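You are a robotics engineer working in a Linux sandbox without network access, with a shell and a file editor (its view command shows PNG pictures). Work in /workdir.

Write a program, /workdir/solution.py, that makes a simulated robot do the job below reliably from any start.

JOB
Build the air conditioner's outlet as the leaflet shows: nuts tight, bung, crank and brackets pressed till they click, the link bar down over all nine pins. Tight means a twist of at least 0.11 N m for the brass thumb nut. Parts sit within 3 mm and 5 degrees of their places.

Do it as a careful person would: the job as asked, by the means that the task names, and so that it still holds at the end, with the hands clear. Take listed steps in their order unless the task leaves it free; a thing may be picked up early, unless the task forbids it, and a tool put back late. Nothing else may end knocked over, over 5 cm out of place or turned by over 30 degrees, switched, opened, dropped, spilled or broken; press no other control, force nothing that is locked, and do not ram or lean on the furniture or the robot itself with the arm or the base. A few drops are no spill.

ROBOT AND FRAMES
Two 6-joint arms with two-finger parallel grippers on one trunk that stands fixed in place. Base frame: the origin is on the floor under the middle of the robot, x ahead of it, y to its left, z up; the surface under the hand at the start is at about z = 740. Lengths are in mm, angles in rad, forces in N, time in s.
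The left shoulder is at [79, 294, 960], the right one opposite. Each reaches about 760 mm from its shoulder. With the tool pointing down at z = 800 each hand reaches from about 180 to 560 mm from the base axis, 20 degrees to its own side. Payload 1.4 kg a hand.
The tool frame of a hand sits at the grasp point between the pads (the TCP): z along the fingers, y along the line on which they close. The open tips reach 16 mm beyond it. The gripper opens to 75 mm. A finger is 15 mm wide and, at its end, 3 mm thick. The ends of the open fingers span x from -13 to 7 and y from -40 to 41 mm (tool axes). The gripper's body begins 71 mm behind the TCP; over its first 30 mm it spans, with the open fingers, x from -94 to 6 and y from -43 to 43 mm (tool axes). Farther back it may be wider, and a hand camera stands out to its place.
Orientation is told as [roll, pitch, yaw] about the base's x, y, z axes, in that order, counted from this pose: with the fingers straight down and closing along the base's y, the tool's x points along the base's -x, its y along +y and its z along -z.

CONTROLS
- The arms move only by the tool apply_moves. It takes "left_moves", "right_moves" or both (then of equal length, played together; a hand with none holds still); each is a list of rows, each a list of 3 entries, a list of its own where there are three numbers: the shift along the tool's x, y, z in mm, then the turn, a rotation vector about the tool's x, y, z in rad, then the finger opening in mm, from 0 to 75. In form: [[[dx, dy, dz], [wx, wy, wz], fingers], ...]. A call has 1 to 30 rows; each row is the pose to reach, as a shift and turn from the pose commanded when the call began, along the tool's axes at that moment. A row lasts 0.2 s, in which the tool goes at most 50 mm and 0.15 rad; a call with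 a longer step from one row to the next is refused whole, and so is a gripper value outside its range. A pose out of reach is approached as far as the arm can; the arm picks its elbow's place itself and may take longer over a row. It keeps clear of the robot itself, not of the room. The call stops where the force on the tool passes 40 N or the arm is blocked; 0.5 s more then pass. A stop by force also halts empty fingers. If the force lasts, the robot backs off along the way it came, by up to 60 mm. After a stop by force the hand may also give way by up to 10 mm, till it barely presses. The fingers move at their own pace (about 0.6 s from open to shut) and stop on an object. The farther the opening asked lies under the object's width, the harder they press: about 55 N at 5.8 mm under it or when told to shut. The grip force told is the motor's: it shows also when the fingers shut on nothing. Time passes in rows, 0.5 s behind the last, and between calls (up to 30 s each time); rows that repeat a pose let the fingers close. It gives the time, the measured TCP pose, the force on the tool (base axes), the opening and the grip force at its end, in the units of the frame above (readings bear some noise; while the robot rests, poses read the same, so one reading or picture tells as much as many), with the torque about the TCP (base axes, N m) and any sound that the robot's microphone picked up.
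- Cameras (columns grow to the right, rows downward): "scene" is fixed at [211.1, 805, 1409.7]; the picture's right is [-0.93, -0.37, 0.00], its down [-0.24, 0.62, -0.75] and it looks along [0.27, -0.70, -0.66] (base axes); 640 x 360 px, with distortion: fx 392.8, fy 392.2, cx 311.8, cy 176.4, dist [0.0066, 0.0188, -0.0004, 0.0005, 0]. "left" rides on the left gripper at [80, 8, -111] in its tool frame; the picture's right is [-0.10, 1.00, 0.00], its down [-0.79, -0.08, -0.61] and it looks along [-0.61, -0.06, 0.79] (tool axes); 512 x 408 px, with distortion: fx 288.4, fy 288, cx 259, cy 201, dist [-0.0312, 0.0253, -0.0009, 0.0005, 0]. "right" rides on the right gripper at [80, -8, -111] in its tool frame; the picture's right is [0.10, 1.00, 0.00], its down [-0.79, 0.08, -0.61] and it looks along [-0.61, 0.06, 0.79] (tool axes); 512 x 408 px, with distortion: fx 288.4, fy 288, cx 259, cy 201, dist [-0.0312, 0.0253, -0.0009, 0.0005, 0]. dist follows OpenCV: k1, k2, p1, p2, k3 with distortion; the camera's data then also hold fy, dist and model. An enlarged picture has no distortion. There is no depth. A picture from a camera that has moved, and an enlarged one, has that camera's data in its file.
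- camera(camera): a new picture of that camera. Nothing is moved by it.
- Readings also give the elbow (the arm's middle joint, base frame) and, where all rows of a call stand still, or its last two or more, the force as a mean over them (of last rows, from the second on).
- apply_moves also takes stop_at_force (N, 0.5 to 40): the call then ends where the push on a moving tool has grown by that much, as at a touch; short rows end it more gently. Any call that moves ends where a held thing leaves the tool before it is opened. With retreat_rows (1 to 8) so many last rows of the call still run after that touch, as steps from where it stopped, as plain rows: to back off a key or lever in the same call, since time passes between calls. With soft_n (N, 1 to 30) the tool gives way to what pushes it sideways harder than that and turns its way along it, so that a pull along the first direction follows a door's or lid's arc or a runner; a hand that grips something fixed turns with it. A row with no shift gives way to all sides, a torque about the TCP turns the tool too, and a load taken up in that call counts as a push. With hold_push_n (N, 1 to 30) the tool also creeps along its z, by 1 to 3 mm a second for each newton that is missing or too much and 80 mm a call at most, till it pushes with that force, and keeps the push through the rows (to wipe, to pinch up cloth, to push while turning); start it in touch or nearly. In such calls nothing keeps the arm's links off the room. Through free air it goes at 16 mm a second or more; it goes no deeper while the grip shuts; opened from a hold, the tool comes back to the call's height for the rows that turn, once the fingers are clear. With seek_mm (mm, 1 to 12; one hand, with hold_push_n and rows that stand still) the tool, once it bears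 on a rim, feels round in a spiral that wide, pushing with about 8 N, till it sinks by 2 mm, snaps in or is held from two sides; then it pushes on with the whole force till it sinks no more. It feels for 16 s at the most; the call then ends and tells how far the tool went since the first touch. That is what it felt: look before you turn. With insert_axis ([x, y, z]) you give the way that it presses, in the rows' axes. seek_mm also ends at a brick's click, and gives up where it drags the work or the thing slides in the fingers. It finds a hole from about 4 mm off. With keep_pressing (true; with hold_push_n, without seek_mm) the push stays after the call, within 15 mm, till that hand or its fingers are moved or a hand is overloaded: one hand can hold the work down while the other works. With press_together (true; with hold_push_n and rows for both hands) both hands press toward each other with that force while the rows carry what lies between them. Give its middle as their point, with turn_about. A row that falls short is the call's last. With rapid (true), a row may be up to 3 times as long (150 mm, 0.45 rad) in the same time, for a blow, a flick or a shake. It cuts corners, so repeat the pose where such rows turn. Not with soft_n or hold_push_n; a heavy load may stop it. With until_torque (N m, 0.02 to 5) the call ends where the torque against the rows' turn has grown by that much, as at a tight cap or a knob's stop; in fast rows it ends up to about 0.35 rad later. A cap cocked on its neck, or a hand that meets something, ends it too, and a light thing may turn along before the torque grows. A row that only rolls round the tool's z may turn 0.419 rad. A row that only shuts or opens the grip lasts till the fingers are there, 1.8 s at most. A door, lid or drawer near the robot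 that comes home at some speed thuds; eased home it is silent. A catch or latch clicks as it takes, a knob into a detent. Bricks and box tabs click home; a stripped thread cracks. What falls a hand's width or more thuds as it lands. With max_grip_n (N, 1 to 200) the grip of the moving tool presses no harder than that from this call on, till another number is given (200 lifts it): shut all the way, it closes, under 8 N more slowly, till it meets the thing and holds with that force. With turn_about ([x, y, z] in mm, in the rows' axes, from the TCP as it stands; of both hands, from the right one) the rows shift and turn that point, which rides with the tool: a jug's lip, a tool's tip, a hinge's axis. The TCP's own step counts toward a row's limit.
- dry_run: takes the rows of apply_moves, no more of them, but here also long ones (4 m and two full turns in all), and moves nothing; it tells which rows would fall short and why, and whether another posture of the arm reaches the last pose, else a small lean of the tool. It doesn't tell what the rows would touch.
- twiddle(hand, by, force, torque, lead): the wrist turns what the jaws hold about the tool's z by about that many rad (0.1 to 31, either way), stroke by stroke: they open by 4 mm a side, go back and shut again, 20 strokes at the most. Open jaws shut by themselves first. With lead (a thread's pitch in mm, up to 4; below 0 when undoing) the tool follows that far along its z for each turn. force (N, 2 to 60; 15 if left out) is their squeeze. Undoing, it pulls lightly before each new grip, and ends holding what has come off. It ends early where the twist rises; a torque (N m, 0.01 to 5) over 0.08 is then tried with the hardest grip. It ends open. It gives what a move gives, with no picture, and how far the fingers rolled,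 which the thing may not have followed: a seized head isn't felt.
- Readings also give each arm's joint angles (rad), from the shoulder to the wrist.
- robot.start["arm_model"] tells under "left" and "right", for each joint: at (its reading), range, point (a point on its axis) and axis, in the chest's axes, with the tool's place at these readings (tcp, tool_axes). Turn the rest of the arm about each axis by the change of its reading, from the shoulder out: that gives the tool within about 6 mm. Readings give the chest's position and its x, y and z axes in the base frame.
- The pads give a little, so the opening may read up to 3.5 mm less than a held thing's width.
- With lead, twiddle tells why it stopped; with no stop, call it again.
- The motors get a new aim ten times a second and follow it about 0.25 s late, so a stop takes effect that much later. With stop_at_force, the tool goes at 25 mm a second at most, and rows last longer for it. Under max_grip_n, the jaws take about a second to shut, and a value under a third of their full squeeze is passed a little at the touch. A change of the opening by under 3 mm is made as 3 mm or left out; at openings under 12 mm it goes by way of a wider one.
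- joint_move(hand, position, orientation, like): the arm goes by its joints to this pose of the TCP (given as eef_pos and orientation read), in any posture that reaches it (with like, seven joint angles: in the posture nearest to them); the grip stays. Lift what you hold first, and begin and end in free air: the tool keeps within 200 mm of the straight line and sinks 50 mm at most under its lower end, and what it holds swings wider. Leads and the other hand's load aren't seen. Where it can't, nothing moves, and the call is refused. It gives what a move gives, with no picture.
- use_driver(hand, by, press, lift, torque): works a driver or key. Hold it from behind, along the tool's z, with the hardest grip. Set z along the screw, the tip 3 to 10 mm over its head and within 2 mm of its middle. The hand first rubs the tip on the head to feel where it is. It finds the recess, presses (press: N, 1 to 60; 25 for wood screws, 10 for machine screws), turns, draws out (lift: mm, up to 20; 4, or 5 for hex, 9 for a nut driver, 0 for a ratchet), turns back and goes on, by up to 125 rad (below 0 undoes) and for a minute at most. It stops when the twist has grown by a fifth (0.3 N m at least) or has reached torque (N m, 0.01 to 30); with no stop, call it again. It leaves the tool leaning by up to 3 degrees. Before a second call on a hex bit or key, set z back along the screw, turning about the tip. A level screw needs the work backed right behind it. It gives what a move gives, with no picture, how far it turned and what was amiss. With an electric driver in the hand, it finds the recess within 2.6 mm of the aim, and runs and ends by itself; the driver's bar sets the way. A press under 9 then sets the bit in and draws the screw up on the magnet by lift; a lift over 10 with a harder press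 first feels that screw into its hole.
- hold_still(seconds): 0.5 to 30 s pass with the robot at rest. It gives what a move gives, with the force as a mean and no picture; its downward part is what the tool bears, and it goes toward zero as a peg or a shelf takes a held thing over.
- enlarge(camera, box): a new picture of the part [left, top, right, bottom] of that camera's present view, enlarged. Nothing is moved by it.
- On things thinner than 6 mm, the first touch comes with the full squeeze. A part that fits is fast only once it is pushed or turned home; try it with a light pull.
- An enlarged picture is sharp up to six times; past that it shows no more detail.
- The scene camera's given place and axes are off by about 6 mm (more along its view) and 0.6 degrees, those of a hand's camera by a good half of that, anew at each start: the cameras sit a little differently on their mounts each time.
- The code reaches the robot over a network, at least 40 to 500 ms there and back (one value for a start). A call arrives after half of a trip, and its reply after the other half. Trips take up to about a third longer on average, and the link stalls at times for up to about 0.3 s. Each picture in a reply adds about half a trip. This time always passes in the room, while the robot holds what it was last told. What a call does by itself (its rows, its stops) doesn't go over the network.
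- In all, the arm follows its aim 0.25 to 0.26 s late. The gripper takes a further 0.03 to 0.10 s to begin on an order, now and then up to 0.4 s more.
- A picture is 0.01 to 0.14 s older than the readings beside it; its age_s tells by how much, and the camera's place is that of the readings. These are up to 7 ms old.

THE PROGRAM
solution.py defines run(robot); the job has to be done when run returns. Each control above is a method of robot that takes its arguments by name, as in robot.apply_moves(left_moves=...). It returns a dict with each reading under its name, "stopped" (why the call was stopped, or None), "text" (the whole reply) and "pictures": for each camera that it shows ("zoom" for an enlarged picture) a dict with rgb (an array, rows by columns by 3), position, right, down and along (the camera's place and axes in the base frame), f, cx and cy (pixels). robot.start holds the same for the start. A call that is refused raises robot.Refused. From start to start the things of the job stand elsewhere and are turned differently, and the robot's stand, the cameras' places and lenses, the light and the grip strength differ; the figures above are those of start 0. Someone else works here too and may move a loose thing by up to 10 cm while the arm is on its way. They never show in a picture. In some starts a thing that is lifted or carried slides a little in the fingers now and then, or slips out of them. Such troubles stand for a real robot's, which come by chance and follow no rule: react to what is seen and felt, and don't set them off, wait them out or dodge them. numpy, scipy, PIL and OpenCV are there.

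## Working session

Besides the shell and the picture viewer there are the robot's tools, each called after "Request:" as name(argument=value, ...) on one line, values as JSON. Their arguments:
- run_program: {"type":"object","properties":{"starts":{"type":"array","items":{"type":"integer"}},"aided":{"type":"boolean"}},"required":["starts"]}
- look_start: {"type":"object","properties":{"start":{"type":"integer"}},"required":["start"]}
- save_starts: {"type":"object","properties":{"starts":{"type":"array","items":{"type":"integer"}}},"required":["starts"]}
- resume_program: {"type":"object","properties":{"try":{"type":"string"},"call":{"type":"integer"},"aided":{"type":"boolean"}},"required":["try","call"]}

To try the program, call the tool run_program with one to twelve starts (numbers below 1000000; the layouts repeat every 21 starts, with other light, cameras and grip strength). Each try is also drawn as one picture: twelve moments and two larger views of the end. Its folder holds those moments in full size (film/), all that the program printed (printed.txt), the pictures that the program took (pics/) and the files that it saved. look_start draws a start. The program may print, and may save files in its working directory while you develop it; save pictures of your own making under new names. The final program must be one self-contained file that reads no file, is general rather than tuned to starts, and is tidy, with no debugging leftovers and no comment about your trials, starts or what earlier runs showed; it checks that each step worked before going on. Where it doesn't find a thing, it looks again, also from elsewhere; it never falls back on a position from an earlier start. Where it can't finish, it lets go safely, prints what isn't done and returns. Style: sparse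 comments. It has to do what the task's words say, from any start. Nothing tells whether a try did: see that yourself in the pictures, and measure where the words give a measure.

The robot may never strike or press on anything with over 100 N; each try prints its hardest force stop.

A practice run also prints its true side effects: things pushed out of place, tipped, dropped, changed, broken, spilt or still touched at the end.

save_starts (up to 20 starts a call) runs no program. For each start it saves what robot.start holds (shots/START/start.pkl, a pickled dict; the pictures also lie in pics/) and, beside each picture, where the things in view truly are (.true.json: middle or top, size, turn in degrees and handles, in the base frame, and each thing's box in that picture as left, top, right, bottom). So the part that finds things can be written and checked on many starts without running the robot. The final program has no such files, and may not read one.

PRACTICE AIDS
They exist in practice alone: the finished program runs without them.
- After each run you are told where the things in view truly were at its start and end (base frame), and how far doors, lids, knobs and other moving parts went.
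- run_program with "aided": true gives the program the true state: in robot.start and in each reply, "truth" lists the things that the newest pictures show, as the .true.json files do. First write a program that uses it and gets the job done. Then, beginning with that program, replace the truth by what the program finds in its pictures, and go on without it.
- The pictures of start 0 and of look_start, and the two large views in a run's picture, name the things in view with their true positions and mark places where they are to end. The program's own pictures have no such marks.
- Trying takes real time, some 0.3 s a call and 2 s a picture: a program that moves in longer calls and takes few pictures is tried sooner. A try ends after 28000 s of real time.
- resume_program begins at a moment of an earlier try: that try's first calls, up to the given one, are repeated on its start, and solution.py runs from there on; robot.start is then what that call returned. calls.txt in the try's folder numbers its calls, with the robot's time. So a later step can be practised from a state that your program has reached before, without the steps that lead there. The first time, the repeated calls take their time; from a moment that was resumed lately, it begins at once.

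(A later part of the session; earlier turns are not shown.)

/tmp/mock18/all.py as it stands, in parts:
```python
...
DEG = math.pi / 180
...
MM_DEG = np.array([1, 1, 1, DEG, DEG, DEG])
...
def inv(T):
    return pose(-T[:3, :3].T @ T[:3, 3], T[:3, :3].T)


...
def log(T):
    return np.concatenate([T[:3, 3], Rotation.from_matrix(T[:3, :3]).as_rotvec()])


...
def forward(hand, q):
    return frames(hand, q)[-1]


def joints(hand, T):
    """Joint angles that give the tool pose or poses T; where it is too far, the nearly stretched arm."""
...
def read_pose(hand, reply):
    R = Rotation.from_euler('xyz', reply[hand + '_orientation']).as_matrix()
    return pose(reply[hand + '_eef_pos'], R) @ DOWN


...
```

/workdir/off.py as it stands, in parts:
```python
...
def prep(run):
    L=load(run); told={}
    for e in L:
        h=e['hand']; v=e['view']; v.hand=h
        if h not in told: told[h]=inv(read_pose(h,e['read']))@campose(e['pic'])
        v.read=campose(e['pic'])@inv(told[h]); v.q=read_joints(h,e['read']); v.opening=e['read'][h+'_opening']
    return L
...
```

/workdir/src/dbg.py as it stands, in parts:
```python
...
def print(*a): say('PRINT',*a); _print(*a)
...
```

View /workdir/v/a.jpg

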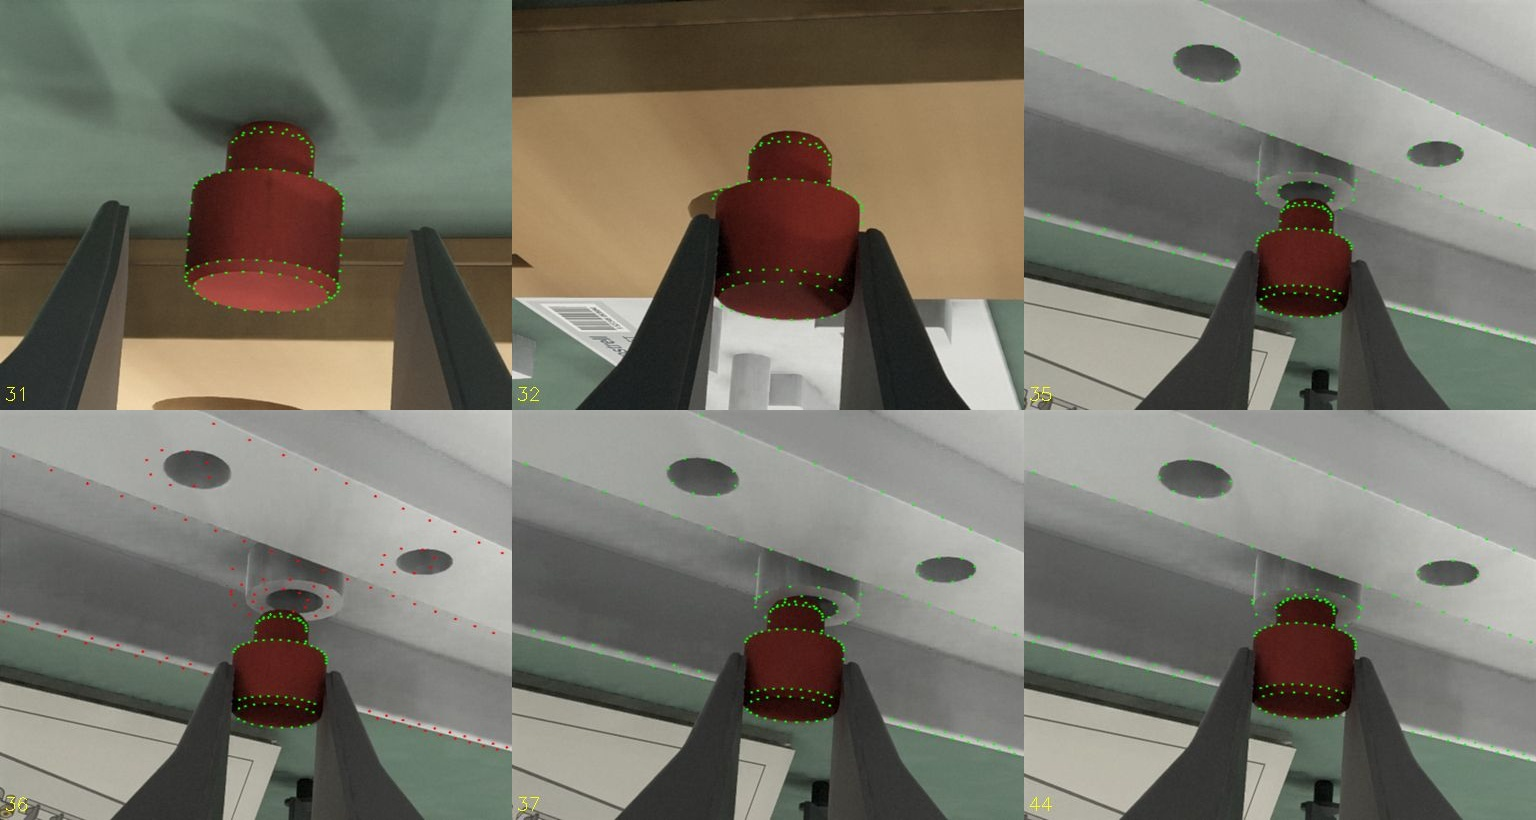

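```bash
cd /workdir && sed -n '/FIT vane/,$p' runs/021_start13/out.txt | cut -c1-150 | head -150
```

```text
  99 c51 FIT vane [-65.  13.   5.] cpu25
 127 c52       trim [ 0.3  0.8 -0.2] 0.3
 130 c53       trim [0.5 0.1 1.1] 0.4
 130 c54     v27 see base 0.99/117 s2 [ 1.   0.7 -1.   0.1 -0.   0.1] 
 130 c54     v27 see vane block 1.00/116 s3 [ 0.1 -0.6  0.3 -0.   0.  -0. ] 
 130 c55     v28 see vane 0.71/105 s0 [ 0.  -0.   0.7  0.3  0.3  0. ] 
 130 c55   examine vane True [412.9 304.3 745.1] y-90 t0 w1.19
 130 c55  carry vane left w2.3 cost3.1 from [398.5 304.3 791.5] y-180 t10 to [504.4  42.3 790.8] y-180 t10 base
 135 c56       trim [ 0.2 -0.1 -0.1] 0.4
 135 c57     v29 see vane 0.72/95 s3 [ 0.  -0.6  0.8  0.3  0.3 -0.1] 
 138 c58       trim [-0.   0.3 -0.2] 0.4
 138 c59     v30 see vane 0.75/94 s1 [-0.1  0.1  0.8  0.2  0.1  0.1] 
 143 c61     v31 see vane 0.82/115 s3 [ 0.3 -0.7  0.8  0.1 -0.1 -0.2] 
 148 c65     v32 held vane 0.84/36 s0 [-0.3  0.   0.1  0.  -0.6  0. ] 
 148 c65  picked inhand [ 0.3  0.   0.3  0.1 -0.3  0.1]
 148 c65  place w 1.6 57.8
 153 c67       trim [-0.5 -1.2  0.4] 0.3
 153 c68     v33 see base 0.97/308 s1 [ 0.6  0.5 -0.2  0.1  0.1  0.2] 
 153 c69     v34 see base 1.00/235 s2 [-0.2 -0.1  0.4  0.  -0.1  0. ] 
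 153 c69     v34 held vane 0.84/28 s0 [-0.2 -0.   0.3  0.1 -0.1 -0.1] 
 157 c70       trim [-0.5  1.   0.2] 0.3
 157 c71     v35 see base 0.98/209 s2 [-0.4 -0.3  0.2  0.  -0.1 -0. ] 
 157 c71     v35 held vane 0.71/30 s0 [-0.1 -0.   0.2  0.1 -0.   0.1] 
 157 c71    misfit [1.2 0.7] [-0.1  1.2] F [array([ 2.2, -0.8,  0.3])]
 160 c72       trim [0.7 0.1 0.6] 0.1
 160 c73     v36 see base 0.99/211 s8 [-0.5 -0.5 -0.2  0.   0.  -0.1] 
 160 c73     v36 held vane 0.75/30 s0 [-0.1  0.   0.2  0.   0.   0.1] 
 160 c73    misfit [1.4 1.2] [1.3 0.3] F [array([-2.9,  2.4, -1.5])]
 163 c74       trim [ 0.9 -0.4  1.2] 0.1
 163 c75     v37 see base 0.98/210 s18 [-0.6 -0.9 -0.2  0.  -0.  -0.1] 
 163 c75     v37 held vane 0.80/30 s0 [-0.1 -0.   0.2  0.1 -0.1  0. ] 
 163 c75    misfit [1.6 1. ] [ 1.6 -0.2] F [array([ 4.5, -3.5,  0.6])]
 166 c77     v38 see base 0.98/200 s0 [-0.4 -0.5 -0.5  0.1 -0.1 -0.1] 
 166 c77     v38 held vane 0.87/32 s0 [-0.1 -0.   0.2  0.1 -0.1 -0. ] 
 166 c77    misfit [0.6 6.6] [0.5 0.1] F [array([ 0.9, -0.4,  0.9])]
 169 c78  placed F [-7.2  4.3 -0.1]
 172 c81     v39 see base 0.96/300 s1 [0.9 0.4 0.1 0.1 0.  0.1] 
 172 c82     v40 see base 0.99/207 s2 [-0.2 -0.1  0.3 -0.  -0.1 -0. ] 
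 172 c82     v40 see vane 0.83/102 s0 [0.  0.1 0.6 0.  0.1 0.1] 
 172 c82  measure vane [-65.1  13.1   5.5] [-0.1  0.   0.1] ray [ 0.  -5.4  8.4] base [506.7 -23.2] -89.6
 172 c82    misfit [0.1 0.6] [-0.1  0.1] F []
 172 c82 FITTED vane True base [506.7 -23.2 739.5] y-90 t0
 172 c82 FIT vane [-105.   13.    5.] cpu32
 182 c84       trim [-0.2  0.   0.3] 0.2
 182 c85     v41 see vane block 1.00/101 s2 [ 0.7  0.5 -0.6  0.1 -0.  -0.1] 
 182 c86     v42 see vane 0.79/122 s0 [ 0.  -0.   0.8  0.1  0.3 -0. ] 
 182 c86   examine vane True [320.6 424.7 740.1] y-170 t0 w1.41
 182 c86  carry vane left w2.3 cost3.2 from [318.2 438.9 786.4] y100 t10 to [504.4  81.9 790.8] y-180 t10 base
 191 c88       trim [-0.2  0.1 -0.6] 0.4
 191 c89     v43 see vane 0.77/107 s1 [-0.5  0.5  1.1  0.5 -0.1  0.3] 
 194 c90       trim [-0.3  0.6  0.5] 0.3
 194 c91     v44 see vane 0.82/107 s2 [ 0.7  1.   0.8  0.3 -0.1  0.1] 
 198 c93     v45 see vane 0.82/121 s1 [ 0.4  1.   0.8 -0.1 -0.   0. ] 
 206 c98     v46 held vane 0.83/38 s2 [ 1.7  0.  -0.  -0.1  0.9  0.1] 
 206 c98  picked inhand [-0.1 -0.   0.2  0.   1.5  0.2]
 206 c98  place w 1.6 57.6
 213 c100       trim [-0.6  0.2  0. ] 0.3
 213 c101     v47 see base 0.97/265 s1 [ 0.2  1.4 -0.4  0.1  0.1  0. ] 
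 213 c102     v48 see base 0.98/233 s2 [-0.1 -0.1  0.2 -0.  -0.1 -0. ] 
 213 c102     v48 held vane 0.86/29 s0 [-0.   0.   0.  -0.  -0.6 -0. ] 
 217 c103       trim [ 0.3 -0.9  0.5] 0.1
 217 c104     v49 see base 0.97/192 s4 [-0.4 -0.7 -0.1 -0.  -0.  -0.1] 
 217 c104     v49 held vane 0.80/32 s0 [ 0.2  0.  -0.2  0.  -0.4 -0.1] 
 217 c104    misfit [0.7 0.8] [ 0.5 -0.5] F [array([-4.1,  1.8,  0.6])]
 220 c105       trim [ 0.3 -0.3  0.1] 0.1
 220 c106     v50 see base 0.97/190 s1 [-0.1 -0.2 -0.1  0.  -0.  -0. ] 
 220 c106     v50 held vane 0.74/32 s0 [ 0.1  0.  -0.2  0.  -0.5 -0. ] 
 220 c106    misfit [0.6 0.5] [ 0.5 -0.4] F [array([-1.9,  1.4,  0.2])]
 223 c108     v51 see base 0.98/173 s0 [ 0.5  0.3  0.   0.1 -0.1  0.1] 
 223 c108     v51 held vane 0.77/32 s1 [ 0.1 -0.  -0.2  0.1 -0.7 -0.1] 
 223 c108    misfit [0.8 6. ] [ 0.7 -0.3] F [array([-4. ,  2. , -0.4])]
 226 c109  placed F [ 0.3 -0.8  0.7]
 230 c112     v52 see base 0.96/255 s1 [ 0.7  0.4  0.2 -0.   0.   0. ] 
 230 c113     v53 see base 0.98/183 s1 [-0.1 -0.1  0.2  0.  -0.1  0. ] 
 230 c113     v53 see vane 0.83/102 s0 [-0.3  0.3  0.7  0.1  0.2  0.1] 
 230 c113  measure vane [-105.3   12.8    5.6] [-0.2  0.1  0.1] ray [ 0.  -5.4  8.4] base [506.9 -22.3] -89.5
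 230 c113    misfit [0.4 0.6] [-0.3 -0.2] F []
 230 c113 FITTED vane True base [506.9 -22.3 739.5] y-90 t0
 230 c113 FIT vane [-145.   13.    5.] cpu38
 238 c115       trim [ 0.7 -0.3 -0.3] 0.4
 238 c116     v54 see vane block 0.99/70 s2 [ 0.5  1.2  0.3  0.1 -0.   0.1] 
 238 c117     v55 see vane 0.73/117 s1 [ 0.7 -0.5  1.  -0.1  0.1 -0.6] 
 238 c117   examine vane True [264.9 316.5 740.1] y-19 t0 w1.06
 238 c117  carry vane left w2.3 cost3.6 from [260.2 302.9 786.5] y-109 t10 to [504.1 122.9 790.7] y-180 t10 base
 247 c119       trim [0.3 0.3 0.2] 0.3
 247 c120     v56 see vane 0.73/105 s2 [-0.4  0.4  1.  -0.1  0.4  0.6] 
 250 c121       trim [-0.2 -0.6  0.3] 0.1
 250 c122     v57 see vane 0.73/105 s1 [ 0.2 -0.5  1.  -0.1  0.2  0.2] 
 254 c124     v58 see vane 0.77/120 s2 [ 0.5  0.2  0.7 -0.1  0.1  0.2] 
 262 c129     v59 held vane 0.83/37 s0 [ 0.2 -0.1  0.2  0.1 -0.4  0.2] 
 262 c129  picked inhand [ 0.   0.  -0.6  0.   0.   0.2]
 262 c129  place w 1.6 57.7
 267 c131       trim [ 0.5 -1.   0.1] 0.6
 267 c132     v60 see base 0.96/216 s0 [ 0.3  0.1 -0.4 -0.   0.  -0. ] 
 267 c133     v61 see base 0.93/195 s1 [-0.  -0.1  0.3 -0.  -0.1 -0. ] 
 267 c133     v61 held vane 0.84/28 s0 [-0.1 -0.   0.2  0.  -0.2  0. ] 
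 271 c134       trim [ 0.3  0.4 -0. ] 0.2
 271 c135     v62 see base 0.89/146 s3 [-0.5 -0.6 -0.1 -0.  -0.  -0.1] 
 271 c135     v62 held vane 0.73/30 s0 [-0.1 -0.   0.2  0.  -0.2  0.1] 
 271 c135    misfit [1. 0.] [0.8 0.6] F [array([2.1, 0.3, 0.2])]
 274 c136       trim [-1.   0.7 -1.7] 0.4
 274 c137     v63 see base 0.89/144 s4 [ 0.  -0.6  0.3 -0.  -0.1 -0.1] 
 274 c137     v63 held vane 0.71/30 s0 [-0.1 -0.   0.2  0.1 -0.   0.1] 
 274 c137    misfit [ 1.5 -1.3] [-0.9  1.1] F [array([-0.5,  0.1, -0.8])]
 277 c138       trim [-0.3  0.9 -0.4] 0.1
 277 c139     v64 see base 0.88/145 s1 [-0.3 -0.   0.   0.  -0.  -0. ] 
 277 c139     v64 held vane 0.73/31 s0 [-0.1 -0.   0.2  0.  -0.1  0. ] 
 277 c139    misfit [ 1.  -0.2] [0.2 0.9] F [array([ 3.1, -0.2, -0.5])]
 280 c141     v65 see base 0.90/137 s0 [-0.5 -0.7 -0.5 -0.  -0.1 -0.2] 
 280 c141     v65 held vane 0.85/31 s0 [-0.1 -0.   0.1  0.1 -0.2  0. ] 
 280 c141    misfit [0.4 7.5] [0.2 0.3] F [array([ 0.8, -0.8,  0.5])]
 283 c142  placed F [-0.7  0.9  0.4]
 286 c145     v66 see base 0.95/211 s0 [-0.1 -0.5 -0.1  0.  -0.  -0.1] 
 286 c146     v67 see base 0.90/159 s1 [ 0.  -0.1  0.2 -0.  -0.1 -0. ] 
 286 c146     v67 see vane 0.84/101 s0 [-0.3  0.3  0.8  0.2  0.4  0.2] 
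 286 c146  measure vane [-145.3   12.8    5.6] [-0.3  0.1  0.2] ray [ 0.  -5.3  8.5] base [506.  -22.9] -89.7
 286 c146    misfit [0.4 0.7] [-0.3 -0.2] F []
 286 c146 FITTED vane True base [506.  -22.9 739.5] y-90 t0
 286 c146 FIT vane [-185.   13.    5.] cpu45
 294 c148       trim [-0.2  0.6 -1.9] 0.4
 294 c149     v68 see vane block 0.84/96 s0 [-0.2  0.3  0.2  0.   0.  -0. ] 
 294 c150     v69 see vane 0.78/113 s0 [0.  0.  0.3 0.1 0.2 0. ] 
 294 c150   examine vane True [508.3 390.9 740. ] y107 t0 w1.32
 294 c150  carry vane left w4.4 cost4.0 from [492.4 386.7 813.5] y-103 t0 to [534.6 161.4 817.7] y60 t0 base
 300 c151       trim [-0.5 -0.3  0.2] 0.1
 300 c152     v70 see vane 0.83/102 s1 [ 0.1  0.5  0.4 -0.1  0.   0.2] 
 304 c153       trim [ 0.1 -0.4  1. ] 0.3
 304 c154     v71 see vane 0.82/96 s1 [-0.2 -0.2 -0.4 -0.1  0.1  0. ] 
 307 c156     v72 see vane 0.76/117 s1 [ 0.  -0.4  0.1 -0.1  0.1 -0. ] 
 312 c160     v73 held vane 0.82/88 s0 [ 0.1 -0.2 -0.   0.   0.1  0.3] 
 312 c160  picked inhand [-0.2  0.   0.3  0.1  0.2  0. ]
 312 c160  place w 2.7 57.9
 321 c162       trim [-0.2  0.2 -0.8] 0.1
 321 c163     v74 see base 0.84/235 s2 [-0.8 -1.5 -0.6 -0.   0.2 -0.3] 
 321 c164     v75 see base 0.97/297 s7 [ 0.6 -0.   0.2  0.  -0.1  0.1] 
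 321 c164     v75 held vane 0.87/68 s0 [-0.3  0.   0.4  0.1 -0.1  0.1] 
 325 c165       trim [0.3 0.2 1. ] 0.3
 325 c166     v76 see base 0.98/271 s1 [ 0.   0.1 -0.4  0.1  0.   0. ] 
 325 c166     v76 held vane 0.86/70 s0 [-0.   0.1  0.2 -0.1  0.1 -0.1] 
 325 c166    misfit [1.6 1.2] [ 0.3 -1.6] F [array([-3. ,  1.8,  0.3])]
 328 c167       trim [0.3 0.1 0.7] 0.3
 328 c168     v77 see base 0.99/271 s0 [ 0.1  0.  -0.1  0.   0.   0. ] 
 328 c168     v77 held vane 0.88/70 s0 [-0.1  0.   0.1 -0.1  0.  -0.1] 
 328 c168    misfit [1.6 0.7] [ 0.2 -1.6] F [array([0.6, 0.7, 0.3])]
 331 c169       trim [ 1.  -0.2  0.1] 0.3
 331 c170     v78 see base 0.98/268 s1 [-0.3 -0.2 -0.4  0.   0.  -0. ] 
 331 c170     v78 held vane 0.86/70 s0 [-0.1  0.   0.1 -0.1  0.  -0.1] 
 331 c170    misfit [1.7 0. ] [ 1.  -1.3] F [array([-3.3,  1.8, -0.6])]
 334 c172     v79 see base 0.97/258 s0 [-0.6 -0.3 -1.4  0.4  0.1 -0.1] 
 334 c172     v79 held vane 0.90/72 s0 [ 0.  -0.   0.  -0.1  0.  -0.1] 
```

```bash
cd /workdir && ls runs/021_start13 | grep -v "^v[0-9]" | head; sed -n '160,172p' runs/021_start13/calls.txt | cut -c1-400; ls runs/021_start13/pics | head -5; ls runs/021_start13/pics | wc -l; du -sh runs; df -h . | tail -1
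```

```text
calls.txt
film
film.png
out.txt
pics
printed.txt
solution.py
160 312.5 s enlarge
161 319.2 s apply_moves
162 321.0 s apply_moves
163 321.3 s camera
164 322.0 s enlarge
165 325.2 s apply_moves
166 325.5 s enlarge
167 328.1 s apply_moves
168 328.4 s enlarge
169 331.0 s apply_moves
170 331.3 s enlarge
171 334.0 s apply_moves
172 334.4 s enlarge
000_left.json
000_left.png
000_right.json
000_right.png
000_scene.json
880
2.1G	runs
/dev/vda        252G  3.5G   78G   5% /
```

```bash
cd /workdir && grep -h "misfit\|carry\|trim" runs/021_start13/out.txt | awk '/carry/{print;next} /trim/{t=$0;next} {print $0 "  ||" substr(t,index(t,"trim"))}' | cut -c1-170 | sed -n '20,75p'
```

```text
 328 c168    misfit [1.6 0.7] [ 0.2 -1.6] F [array([0.6, 0.7, 0.3])]  ||trim [0.3 0.1 0.7] 0.3
 331 c170    misfit [1.7 0. ] [ 1.  -1.3] F [array([-3.3,  1.8, -0.6])]  ||trim [ 1.  -0.2  0.1] 0.3
 334 c172    misfit [0.6 7.2] [-0.4 -0.5] F [array([-0.7,  0.6,  1.3])]  ||trim [ 1.  -0.2  0.1] 0.3
 340 c177    misfit [0.5 0.4] [ 0.2 -0.4] F []  ||trim [ 1.  -0.2  0.1] 0.3
 350 c181  carry vane left w2.3 cost6.1 from [689.2 333.2 786. ] y143 t45 to [ 505.  -119.7  790.7] y-180 t45 base
 388 c201    misfit [ 0.4 -1.9] [-0.4  0.2] F [array([ 1.4, -1.5, -0.2])]  ||trim [-0.4 -0.3 -2.4] 0.4
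 391 c203    misfit [0.4 7.4] [-0.3 -0.3] F [array([-2.8,  4.4,  0.8])]  ||trim [-0.4 -0.3 -2.4] 0.4
 399 c208    misfit [0.4 0.4] [ 0.2 -0.3] F []  ||trim [-0.4 -0.3 -2.4] 0.4
 418 c220  carry vane left w2.3 cost8.0 from [267.4 204.1 790.4] y-169 t10 to [513.9  -0.9 794.9] y30 t10 base
 456 c237    misfit [ 1.5 -0.1] [-0.2 -1.5] F [array([-3.3,  3.7,  0.1])]  ||trim [ 0.9 -0.2  0.5] 0.2
 459 c239    misfit [ 2.3 -2.4] [-2.3  0.2] F [array([-2. ,  1.7, -0.1])]  ||trim [-1.   1.  -1.9] 0.4
 462 c241    misfit [ 1.4 -1.3] [-1.3 -0.5] F [array([ 1.3, -2.8, -0.6])]  ||trim [-0.3  0.7 -1. ] 0.3
 465 c243    misfit [0.4 7. ] [-0.3 -0.3] F [array([-3.5,  3.4,  0.2])]  ||trim [-0.3  0.7 -1. ] 0.3
 477 c250  carry vane right w2.3 cost4.0 from [517.    0.7 798.4] y-149 t30 to [517.4 -78.5 797.9] y-180 t30 base
 514 c268    misfit [ 1.2 -1.4] [ 0.2 -1.2] F [array([1.2, 0.4, 1.8])]  ||trim [ 0.1  0.1 -0.6] 0.4
 517 c270    misfit [ 0.1 -1.3] [-0.1  0. ] F [array([-2.3, -1.1,  0.1])]  ||trim [-0.2  0.4 -0.6] 0.3
 520 c272    misfit [1.  6.3] [-1.  -0.1] F [array([0.8, 0.4, 1.7])]  ||trim [-0.2  0.4 -0.6] 0.3
 527 c277    misfit [0.2 0.5] [-0.2 -0. ] F []  ||trim [-0.2  0.4 -0.6] 0.3
 540 c283  carry vane left w2.3 cost7.8 from [363.4 393.7 794.5] y-111 t0 to [412.1 262.5 799.8] y90 t0 vane block
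 578 c301    misfit [0.9 1. ] [ 0.  -0.9] F [array([-1. ,  0.4,  0.8])]  ||trim [0.2 0.3 0.6] 0.2
 580 c303    misfit [ 1.  -0.3] [ 0.2 -1. ] F [array([0.4, 1.4, 0.4])]  ||trim [ 0.5  0.3 -0.3] 0.2
 583 c305    misfit [ 1.  -0.4] [ 0. -1.] F [array([0.1, 0.3, 0.8])]  ||trim [ 0.4  0.2 -0.3] 0.3
 586 c307    misfit [0.5 6.2] [-0.4 -0.3] F [array([ 0.7, -0.6,  0.4])]  ||trim [ 0.4  0.2 -0.3] 0.3
 599 c314  carry vane left w2.3 cost4.0 from [412.1 257.6 798.7] y-90 t30 to [517.9 -37.3 797.8] y-180 t30 base
 632 c332    misfit [0.8 1.8] [0.7 0.3] F [array([-0.4,  0.4,  0.8])]  ||trim [-0.4 -0.5  1. ] 0.1
 635 c334    misfit [0.9 0.1] [-0.1  0.9] F [array([ 0.5, -0.8,  0.6])]  ||trim [-0.4  0.8 -0.2] 0.2
 638 c336    misfit [1.1 0.7] [ 1.1 -0.2] F [array([-2.8,  3. , -0.3])]  ||trim [ 0.7 -0.5  0.4] 0.2
 641 c338    misfit [0.9 5.8] [0.6 0.6] F [array([ 1. , -2. ,  0.6])]  ||trim [ 0.7 -0.5  0.4] 0.2
 648 c343    misfit [0.8 0.4] [-0.5 -0.6] F []  ||trim [ 0.7 -0.5  0.4] 0.2
1828 c913  carry link bar left w14.0 cost4.7 from [314.8  48.2 771.9] y90 t30 to [536.2  26.5 813.6] y90 t30 base
1855 c930    misfit [1.5 1.9] [0.9 0.4] F [array([ 1.9, -0.8,  0.4])]  ||trim [0.6 0.6 1. ] 0.2
1858 c932    misfit [1.2 0.4] [-0.7 -0.8] F [array([ 1.3, -1.5,  0. ])]  ||trim [-0.1 -0.3  0.2] 0.2
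1861 c934    misfit [1.2 0.4] [-0.9 -0.6] F [array([ 2. , -0.9, -0.5])]  ||trim [-0.6  0.3 -0.5] 0.2
1864 c936    misfit [ 2.8 12.2] [ 1.8 -1.9] F [array([-3.1,  1.4,  2. ])]  ||trim [-0.6  0.3 -0.5] 0.2
1868 c938    misfit [ 7.7 11.8] [ 6.  -2.9] F [array([-4.3,  2.8,  2.9])]  ||trim [-0.6  0.3 -0.5] 0.2
1873 c942    misfit [1.1 1.7] [-0.6 -0.4] F [array([-2.7,  1.7, -0.6])]  ||trim [-0.4  0.4 -0.1] 0.5
1876 c944    misfit [ 1.4 11. ] [-0.7  0.4] F [array([-2.3,  0.2,  0.8])]  ||trim [-0.4  0.4 -0.1] 0.5
1880 c946    misfit [1.1 7.6] [ 0.3 -0.4] F [array([-3.9,  2.3, -0.1])]  ||trim [-0.4  0.4 -0.1] 0.5
1887 c951    misfit [1.3 1.8] [0.1 0.6] F []  ||trim [-0.4  0.4 -0.1] 0.5
```

```bash
cd /workdir && cat off.py | head -50; cat truth.py | head -20
```

```text
from dev import *
from truth import things
import time
def prep(run):
    L=load(run); told={}
    for e in L:
        h=e['hand']; v=e['view']; v.hand=h
        if h not in told: told[h]=inv(read_pose(h,e['read']))@campose(e['pic'])
        v.read=campose(e['pic'])@inv(told[h]); v.q=read_joints(h,e['read']); v.opening=e['read'][h+'_opening']
    return L
def startof(run): return pickle.load(open('/workdir/shots/%s/start.pkl'%run.split('start')[1],'rb'))
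def block_view(B,v):
    v.T=B.mount(v.hand); v.blocked=silhouette(gripper_solids(v.opening),v,np.eye(4),3)
def calibrated(run):
    L=prep(run); B=Belief(startof(run))
    for h in SIDE: B.match_fingers(h,[e['view'] for e in L if e['hand']==h and e['name'] in('g75','gz75','gz20')])
    tr=[t for t in L[0]['truth'] if t['name']=='air outlet base'][0]; base=Thing(BASE); B.put(base,pose(tr['centre'][:2]+[740])@rot_z(tr['yaw']*DEG),(1,1,.2,.05,.05,1))
    V=[e['view'] for e in L if e['name'] in('base','survey')]
    for v in V:
        block_view(B,v); B.move_to(v.hand,v.q); f=B.match(v,base)
        if f.amount>10 and f.score>.5: B.accept(v,f)
    for v in V: v.T=B.camera(v)
    return B,base,V,L
def mosaic(V,z=745,x0=150,x1=850,y0=-560,y1=640,k=1):
    ys,xs=np.meshgrid(np.arange(y1,y0,-1/k),np.arange(x1,x0,-1/k)); P=np.stack([xs,ys,0*xs+z],-1)
    best=np.zeros(xs.shape); im=np.zeros(xs.shape+(3,),np.uint8)
    for v in V:
        uv=v.project(P); r=v.T[:3,3]-P; w=(r[...,2]/np.linalg.norm(r,axis=2))*v.free(uv)*(apply(inv(v.T),P)[...,2]>30)
        m=w>best; im[m]=sample(v.raw,uv)[m]; best=np.maximum(best,w)
    return im[:,:,::-1].copy()
if __name__=='__main__':
    mont([mosaic(calibrated(r)[2]) for r in sys.argv[1:]],1,'v/a.png')
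def pic(run,name):
    P=json.load(open(f'/workdir/runs/{run}/pics/{name}.json')); P['rgb']=cv2.imread(f'/workdir/runs/{run}/pics/{name}.png')[:,:,::-1]; return P
def runof(s): return f'008_start{s}' if s<10 else f'016_start{s}'
import json,glob,pickle,os
def things(s):
    d={}
    for f in sorted(glob.glob(f'/workdir/shots/{s}/pics/*.true.json')):
        for t in json.load(open(f))['things']: d[(t['name'],tuple(t['centre']))]=t
    for p in glob.glob(f'/workdir/runs/*_start{s}/log.pkl'):
        if '/008_' in p or '/016_' in p:
            for e in pickle.load(open(p,'rb')):
                for t in e.get('truth') or []: d[(t['name'],tuple(t['centre']))]=t
    return list(d.values())
if __name__=='__main__':
    for s in range(20):
        print(s,'; '.join(f"{t['name'].split()[-1]} {t['centre'][0]:.0f},{t['centre'][1]:.0f},{t['centre'][2]:.0f} y{t['yaw']:.0f} t{t['tilt']}" for t in sorted(things(s),key=lambda t:t['name']) if t['name'].split()[-1] in('base','bracket','bung','nut','motor','crank')))
```

```bash
cd /workdir && cat > /tmp/t1.py <<'P'
from off import *
np.set_printoptions(precision=2,suppress=True,linewidth=200)
L=prep('016_start13')
for e in L:
    v=e['view']; h=e['hand']; R=read_pose(h,e['read'])
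    print(h[0],e['name'],(v.q/DEG).round(0),'dq',(joints(h,R)-v.q)/DEG,'fk',log(inv(forward(h,v.q))@R)/MM_DEG,'pic',log(inv(R)@v.read)/MM_DEG)
P
python /tmp/t1.py | cut -c1-220
```

```text
l base [-23.  23.  76.  72.  -2. -13.] dq [-0.01  0.03 -0.1   0.07  0.09  0.01] fk [-0.06 -0.32 -0.25  0.09  0.02  0.01] pic [ 0.  0. -0.  0.  0.  0.]
l g75 [-27.  37.  72.  61.  -3. -16.] dq [ 0.01  0.05 -0.01  0.04  0.03  0.07] fk [0.22 0.09 0.3  0.01 0.09 0.06] pic [ 0.03 -0.07 -0.01  0.01 -0.   -0.03]
l gz75 [-27.  37.  72.  61.  -3. -16.] dq [ 0.01  0.05 -0.01  0.04  0.03  0.07] fk [0.22 0.09 0.3  0.01 0.09 0.06] pic [ 0.02 -0.07 -0.01  0.   -0.   -0.03]
l gz75 [-27.  37.  72.  61.  -3. -16.] dq [ 0.01  0.05 -0.01  0.04  0.03  0.07] fk [0.22 0.09 0.3  0.01 0.09 0.06] pic [ 0.   -0.17 -0.01  0.01 -0.01 -0.03]
l g45 [-27.  37.  72.  61.  -3. -17.] dq [-0.02  0.1  -0.15  0.12 -0.1  -0.12] fk [-0.15  0.03  0.06 -0.11  0.03 -0.1 ] pic [-0.15 -0.02 -0.04  0.14 -0.03  0.11]
l gz45 [-27.  37.  72.  61.  -3. -17.] dq [-0.02  0.1  -0.15  0.12 -0.1  -0.12] fk [-0.15  0.03  0.06 -0.11  0.03 -0.1 ] pic [-0.15 -0.02 -0.04  0.14 -0.03  0.11]
l g20 [-27.  37.  72.  61.  -3. -17.] dq [ 0.01 -0.06  0.1  -0.13 -0.    0.02] fk [-0.15  0.03  0.06  0.02 -0.08  0.01] pic [-0.18 -0.09 -0.15  0.03  0.07  0.02]
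l gz20 [-27.  37.  72.  61.  -3. -17.] dq [ 0.01 -0.06  0.1  -0.13 -0.    0.02] fk [-0.15  0.03  0.06  0.02 -0.08  0.01] pic [-0.18 -0.09 -0.15  0.03  0.07  0.02]
l g0 [-27.  37.  72.  61.  -3. -17.] dq [ 0.01 -0.06  0.08 -0.11 -0.    0.02] fk [-0.16  0.03 -0.04  0.02 -0.08  0.01] pic [-0.16 -0.11 -0.06  0.03  0.07  0.02]
l gz0 [-27.  37.  72.  61.  -3. -17.] dq [ 0.01 -0.06  0.08 -0.11 -0.    0.02] fk [-0.16  0.03 -0.04  0.02 -0.08  0.01] pic [-0.17 -0.11 -0.06  0.03  0.07  0.02]
l survey [-17.   5.  97.  78.  -0.  23.] dq [ 0.06 -0.12  0.07 -0.02 -0.02  0.01] fk [ 0.39  0.23 -0.24 -0.05 -0.06 -0.06] pic [-0.48 -0.35  0.1   0.09  0.07  0.05]
l survey [-33.  25.  74.  80. -14.  48.] dq [ 0.02 -0.01 -0.07  0.02 -0.03 -0.03] fk [ 0.13  0.27 -0.3  -0.06 -0.   -0.06] pic [-0.81 -0.19  0.2   0.06  0.1   0.04]
l survey [-38.  42.  45.  70. -15.  12.] dq [-0.1  -0.08  0.08 -0.07 -0.11 -0.13] fk [-0.29 -0.49 -0.46 -0.08 -0.07 -0.06] pic [-0.29 -0.28  0.16  0.12  0.09  0.07]
l survey [-12.  21.  76.  69.   0.  47.] dq [-0.01 -0.01  0.01  0.08  0.05 -0.06] fk [ 0.05 -0.47 -0.02  0.1   0.01 -0.05] pic [-0.71 -0.3  -0.39 -0.02  0.06  0.06]
l survey [  6.  14.  88.  68. -20.  89.] dq [-0.01  0.05  0.03 -0.03  0.04  0.06] fk [-0.3   0.04  0.41  0.04 -0.04  0.08] pic [-1.   -0.09 -0.14  0.07  0.1  -0.02]
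l survey [  10.   -4.  109.   66.   -4. -110.] dq [-0.04  0.01 -0.01 -0.04  0.05 -0.03] fk [ 0.42 -0.1  -0.07  0.02  0.07  0.01] pic [-0.39  0.98 -0.    0.11  0.07  0.05]
l survey [ 23.  21.  81.  68.  10. -89.] dq [ 0.05  0.01 -0.02  0.03  0.06  0.13] fk [-0.15  0.08 -0.12 -0.01  0.05  0.08] pic [-0.05  1.09  0.57  0.11  0.06 -0.05]
r base [23. 22. 77. 71.  2. 13.] dq [ 0.02  0.08  0.02  0.02 -0.04 -0.  ] fk [ 0.26  0.21  0.5  -0.02  0.12 -0.03] pic [-0.  0.  0. -0. -0.  0.]
r g75 [27. 37. 72. 61.  2. 17.] dq [ 0.02  0.05  0.04  0.01 -0.02  0.01] fk [ 0.44  0.12  0.5   0.01  0.11 -0.01] pic [ 0.08  0.01 -0.16  0.05 -0.02 -0.02]
r gz75 [27. 37. 72. 61.  2. 17.] dq [ 0.02  0.05  0.04  0.01 -0.02  0.01] fk [ 0.44  0.12  0.5   0.01  0.11 -0.01] pic [ 0.08  0.01 -0.16  0.05 -0.02 -0.02]
r gz75 [27. 37. 72. 61.  2. 17.] dq [ 0.02  0.05  0.04  0.01 -0.02  0.01] fk [ 0.44  0.12  0.5   0.01  0.11 -0.01] pic [-0.03  0.09 -0.14  0.05 -0.02 -0.02]
r g45 [27. 37. 72. 61.  3. 17.] dq [ 0.03  0.04 -0.11  0.07 -0.    0.01] fk [-0.15  0.3  -0.19 -0.01 -0.   -0.02] pic [-0.16 -0.02 -0.25  0.01 -0.05 -0.  ]
r gz45 [27. 37. 72. 61.  3. 17.] dq [ 0.03  0.04 -0.11  0.07 -0.    0.01] fk [-0.15  0.3  -0.19 -0.01 -0.   -0.02] pic [-0.06  0.   -0.26  0.01 -0.05 -0.  ]
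r g20 [27. 38. 72. 61.  3. 17.] dq [ 0.01 -0.09  0.09 -0.06  0.05 -0.  ] fk [-0.   -0.12 -0.29  0.03 -0.07 -0.01] pic [-0.17 -0.22 -0.02  0.02  0.06  0.02]
r gz20 [27. 38. 72. 61.  3. 17.] dq [ 0.01 -0.09  0.09 -0.06  0.05 -0.  ] fk [-0.   -0.12 -0.29  0.03 -0.07 -0.01] pic [-0.18 -0.21 -0.03  0.02  0.06  0.02]
r g0 [27. 38. 72. 61.  3. 17.] dq [-0.05 -0.02 -0.03  0.02 -0.04 -0.01] fk [-0.18 -0.28 -0.25 -0.03 -0.01  0.05] pic [-0.15 -0.14 -0.15  0.05 -0.   -0.05]
r gz0 [27. 38. 72. 61.  3. 17.] dq [-0.05 -0.02 -0.03  0.02 -0.04 -0.01] fk [-0.18 -0.28 -0.25 -0.03 -0.01  0.05] pic [-0.14 -0.14 -0.15  0.05  0.   -0.05]
r survey [ 17.   6.  97.  78.   0. -23.] dq [-0.01 -0.12  0.08 -0.07 -0.07 -0.12] fk [ 0.02  0.11 -0.09 -0.03 -0.12 -0.11] pic [ 0.16  0.01 -0.04  0.08  0.11  0.  ]
r survey [ 32.  25.  75.  79.  14. -49.] dq [ 0.01 -0.01  0.04  0.01  0.08 -0.03] fk [ 0.23  0.03  0.    0.03  0.09 -0.05] pic [ 0.71  0.53  0.11  0.04 -0.01  0.01]
r survey [ 38.  41.  46.  69.  15. -12.] dq [-0.02  0.05 -0.17  0.12 -0.02  0.01] fk [-0.09 -0.22 -0.25 -0.01  0.01  0.03] pic [ 0.9   0.39  0.13  0.07 -0.01 -0.03]
r survey [ 12.  21.  76.  70.  -0. -47.] dq [-0.06  0.14 -0.16  0.13  0.01 -0.  ] fk [ 0.26 -0.33  0.22 -0.07  0.09  0.05] pic [ 0.61  0.38 -0.06  0.1  -0.02 -0.02]
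r survey [ -6.  15.  88.  69.  20. -90.] dq [-0.09 -0.04  0.05 -0.    0.04 -0.02] fk [ 0.67  0.32  0.09 -0.03  0.05  0.06] pic [ 0.4   0.15  0.29  0.08  0.03 -0.03]
r survey [ -9.  -4. 109.  65.   4. 110.] dq [ 0.07  0.08 -0.05  0.08 -0.02  0.12] fk [ 0.4  -0.21  0.15  0.11 -0.    0.04] pic [-0.6   1.37  0.12 -0.04  0.13 -0.05]
r survey [-23.  21.  80.  69. -10.  89.] dq [-0.03 -0.07  0.13 -0.13  0.1   0.06] fk [-0.52  0.06  0.15 -0.07 -0.11  0.08] pic [-0.32  1.4  -0.01  0.08  0.15 -0.06]
```

```bash
cd /workdir && grep -n "thing" runs/021_start13/out.txt | head -24 | cut -c1-100; sed -n '/ 648 c343 FITTED/,$p' runs/021_start13/out.txt | grep -v trim | cut -c1-150 | head -50 | grep -v " thing "
```

```text
28:  99 c51   thing base [506.1 -22.8 739.6] y-90 t0 w0.95
29:  99 c51   thing louvre [388.   12.7 760.1] y90 t1 w0.94
30:  99 c51   thing link bar [314.7  12.5 759. ] y-90 t2 w0.85
31:  99 c51   thing vane block [452.5 282.5 740.4] y-0 t0 w0.91
32:  99 c51   thing parts block [ 450.7 -305.   740.1] y-0 t0 w0.95
33:  99 c51   thing rack [361.   12.5 740. ] y90 t0 w0.86
34:  99 c51   thing leaflet [694.   35.  744.7] y-96 t1 w0.91
35:  99 c51   thing vane [634.2  69.5 740. ] y-6 t0 w1.46
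36:  99 c51   thing vane [264.7 316.6 740.2] y-18 t0 w1.44
37:  99 c51   thing vane [508.  391.3 740.1] y108 t0 w1.43
38:  99 c51   thing vane [362.9 396.1 740. ] y160 t0 w1.42
39:  99 c51   thing vane [320.5 424.6 740. ] y-171 t0 w1.39
40:  99 c51   thing vane [702.2 323.3 740.4] y-127 t0 w1.38
41:  99 c51   thing vane [413.  304.4 744.9] y-91 t0 w1.35
42:  99 c51   thing vane [262.9 203.5 740. ] y101 t0 w1.33
43:  99 c51   thing bracket [ 311.3 -429.4  745.8] y135 t90 w1.36
44:  99 c51   thing bracket [ 246.9 -159.   745.6] y41 t90 w1.36
45:  99 c51   thing motor [ 719.9 -306.7  739.2] y60 t0 w1.21
46:  99 c51   thing nut [ 275.4 -314.4  739.8] y0 t0 w1.41
47:  99 c51   thing nut [ 543.5 -393.7  740. ] y0 t0 w1.36
48:  99 c51   thing crank [ 486.3 -375.   746.5] y115 t90 w1.36
49:  99 c51   thing bung [ 638.4 -245.4  739.9] y0 t0 w1.54
413: 731 c385   thing base [506.2 -23.  739.5] y-90 t0 w0.95
414: 731 c385   thing louvre [387.7  12.7 759.9] y90 t1 w0.94
 648 c343 FITTED vane True base [505.1 -23.9 739.5] y-90 t0
 648 c343 FIT vane [-25.  13.   5.] cpu85
 749 c390   examine vane False [632.2  69.  740. ] y-5 t0 w1.48
 754 c394   examine vane False [632.2  69.  740. ] y-5 t0 w1.48
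 754 c394   forget vane [632.2  69.  740. ] y-5 t0
 754 c394 PRINT again: the vane is not where it seemed to be
```

```bash
cd /workdir && sed -n '/ 731 c385   thing vane/,$p' runs/021_start13/out.txt | grep -v "trim\| thing" | cut -c1-150 | head -12; sed -n '/ 648 c343 FIT /,/ 731/p' runs/021_start13/out.txt | grep -v trim | head; grep -n "forget vane" runs/021_start13/out.txt | head -3
```

```text
 749 c390   examine vane False [632.2  69.  740. ] y-5 t0 w1.48
 754 c394   examine vane False [632.2  69.  740. ] y-5 t0 w1.48
 754 c394   forget vane [632.2  69.  740. ] y-5 t0
 754 c394 PRINT again: the vane is not where it seemed to be
 855 c441   forget vane [690.7 117.8 740.2] y-8 t0
 855 c441   forget vane [690.7 117.8 740.2] y-8 t0
 855 c441 PRINT again: the vane is not where it seemed to be
 956 c489   examine vane False [633.2  68.6 740.1] y-6 t0 w1.44
 960 c492     v218 see base 1.00/56 s0 [ 0.2  0.1 -0.2  0.  -0.   0. ] 
 960 c493   examine vane False [633.2  68.6 740.1] y-6 t0 w1.44
 960 c493   forget vane [633.2  68.6 740.1] y-6 t0
 960 c493 PRINT again: the vane is not where it seemed to be
 648 c343 FIT vane [-25.  13.   5.] cpu85
245: 411 c216   forget vane [634.2  69.5 740. ] y-6 t0
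440: 754 c394   forget vane [632.2  69.  740. ] y-5 t0
488: 855 c441   forget vane [690.7 117.8 740.2] y-8 t0
```

```bash
cd /workdir && sed -n '238,247p' runs/021_start13/out.txt | cut -c1-150; ls runs/021_start13/pics | sed -n '7,12p'; cat > lastpics.py <<'P'
"""python lastpics.py run call call ... : montage of raw pictures by call number"""
import sys,glob,os,cv2,numpy as np
run=sys.argv[1]; calls=[l.split() for l in open(f'/workdir/runs/{run}/calls.txt')]
pics=sorted(f for f in glob.glob(f'/workdir/runs/{run}/pics/*.png') if not os.path.basename(f).startswith('000_'))
pc=[int(c[0]) for c in calls if c[-1] in('camera','enlarge')]
pics.sort(key=lambda f:int(os.path.basename(f).split('_')[0]))
ims=[]
for c in sys.argv[2:]:
    i=min(range(len(pc)),key=lambda i:abs(pc[i]-int(c))); im=cv2.imread(pics[i]); im=(255*(im/255.)**.75).astype(np.uint8); cv2.putText(im,f'c{pc[i]} v{i+1}',(4,400),0,.6,(0,255,255),1); ims.append(im)
n=min(3,len(ims)); ims+=[ims[0]*0]*(-len(ims)%n)
cv2.imwrite('/workdir/v/a.jpg',np.vstack([np.hstack(ims[i:i+n]) for i in range(0,len(ims),n)]))
P
python lastpics.py 021_start13 389 390 393 394 492 493
```

```text
 399 c208 FITTED vane True base [504.8 -23.4 739.5] y-89 t0
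 399 c208 FIT vane [55. 13.  5.] cpu57
 406 c210       trim [-1.5  0.8 -0.2] 0.4
 406 c212   examine vane False [634.2  69.5 740. ] y-6 t0 w1.46
 411 c214       trim [ 0.9 -0.3 -2.1] 0.2
 411 c215     v96 see base 1.00/62 s1 [ 0.2 -0.5 -0.1  0.  -0.  -0.2] 
 411 c216   examine vane False [634.2  69.5 740. ] y-6 t0 w1.46
 411 c216   forget vane [634.2  69.5 740. ] y-6 t0
 411 c216 PRINT again: the vane is not where it seemed to be
 418 c218       trim [ 0.5  0.1 -1.1] 0.1
005_left.json
005_left.png
007_zoom.json
007_zoom.png
008_zoom.json
008_zoom.pngTraceback (most recent call last):
  File "/workdir/lastpics.py", line 11, in <module>
    cv2.imwrite('/workdir/v/a.jpg',np.vstack([np.hstack(ims[i:i+n]) for i in range(0,len(ims),n)]))
                                              ~~~~~~~~~^^^^^^^^^^^^
    return _nx.concatenate(arrs, 1, dtype=dtype, casting=casting)
           ~~~~~~~~~~~~~~~^^^^^^^^^^^^^^^^^^^^^^^^^^^^^^^^^^^^^^^
ValueError: all the input array dimensions except for the concatenation axis must match exactly, but along dimension 0, the array at index 0 has size 408 and the array at index 1 has size 410
```

View /workdir/v/a.jpg

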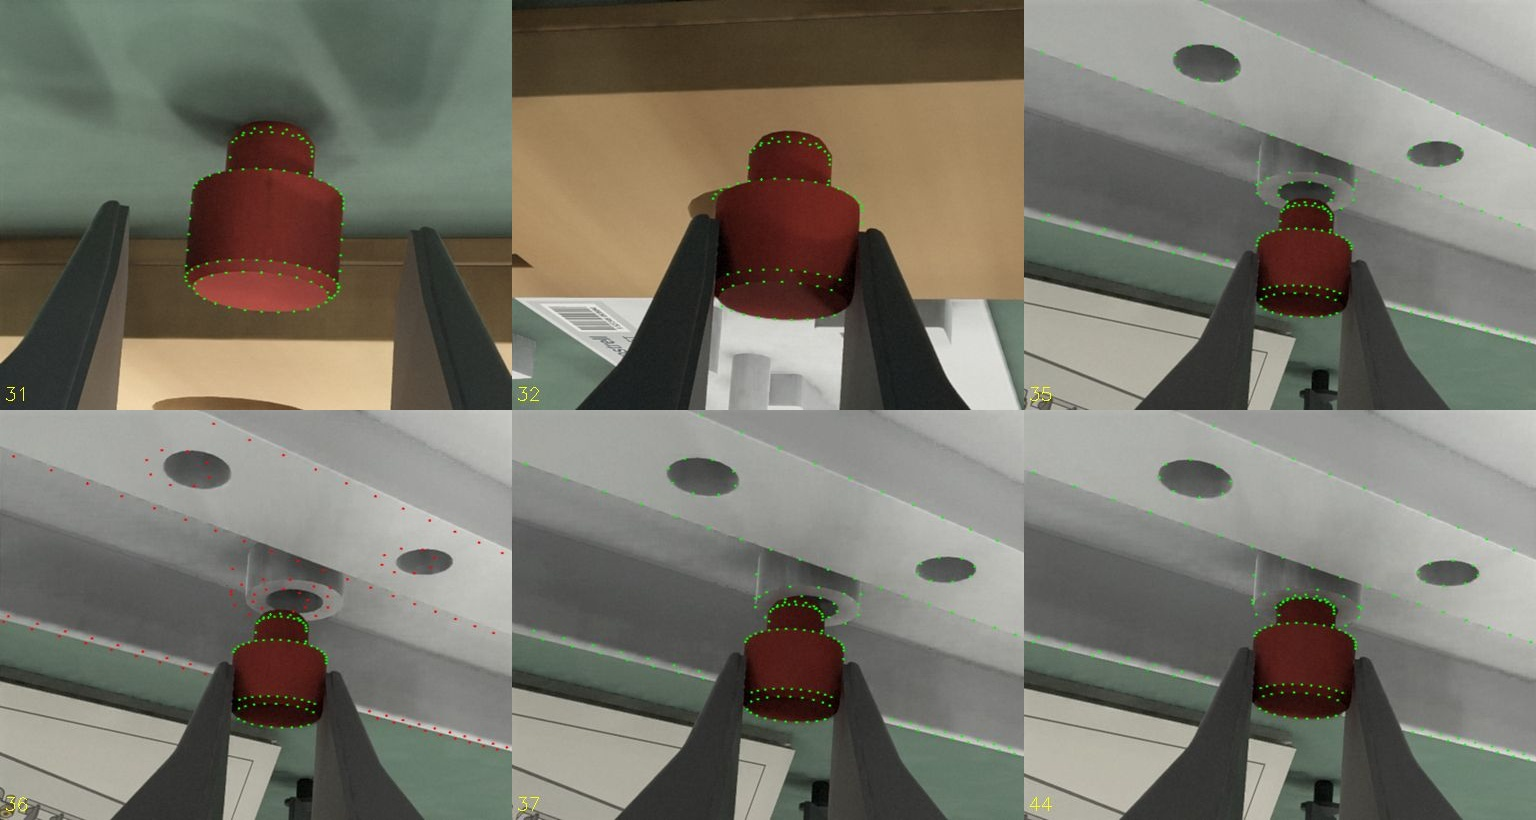

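```bash
cd /workdir && sed -i 's/im=cv2.imread(pics\[i\]);/im=cv2.resize(cv2.imread(pics[i]),(512,408));/' lastpics.py && python lastpics.py 021_start13 211 212 215 216 492 493
```

```text
(no output)
```

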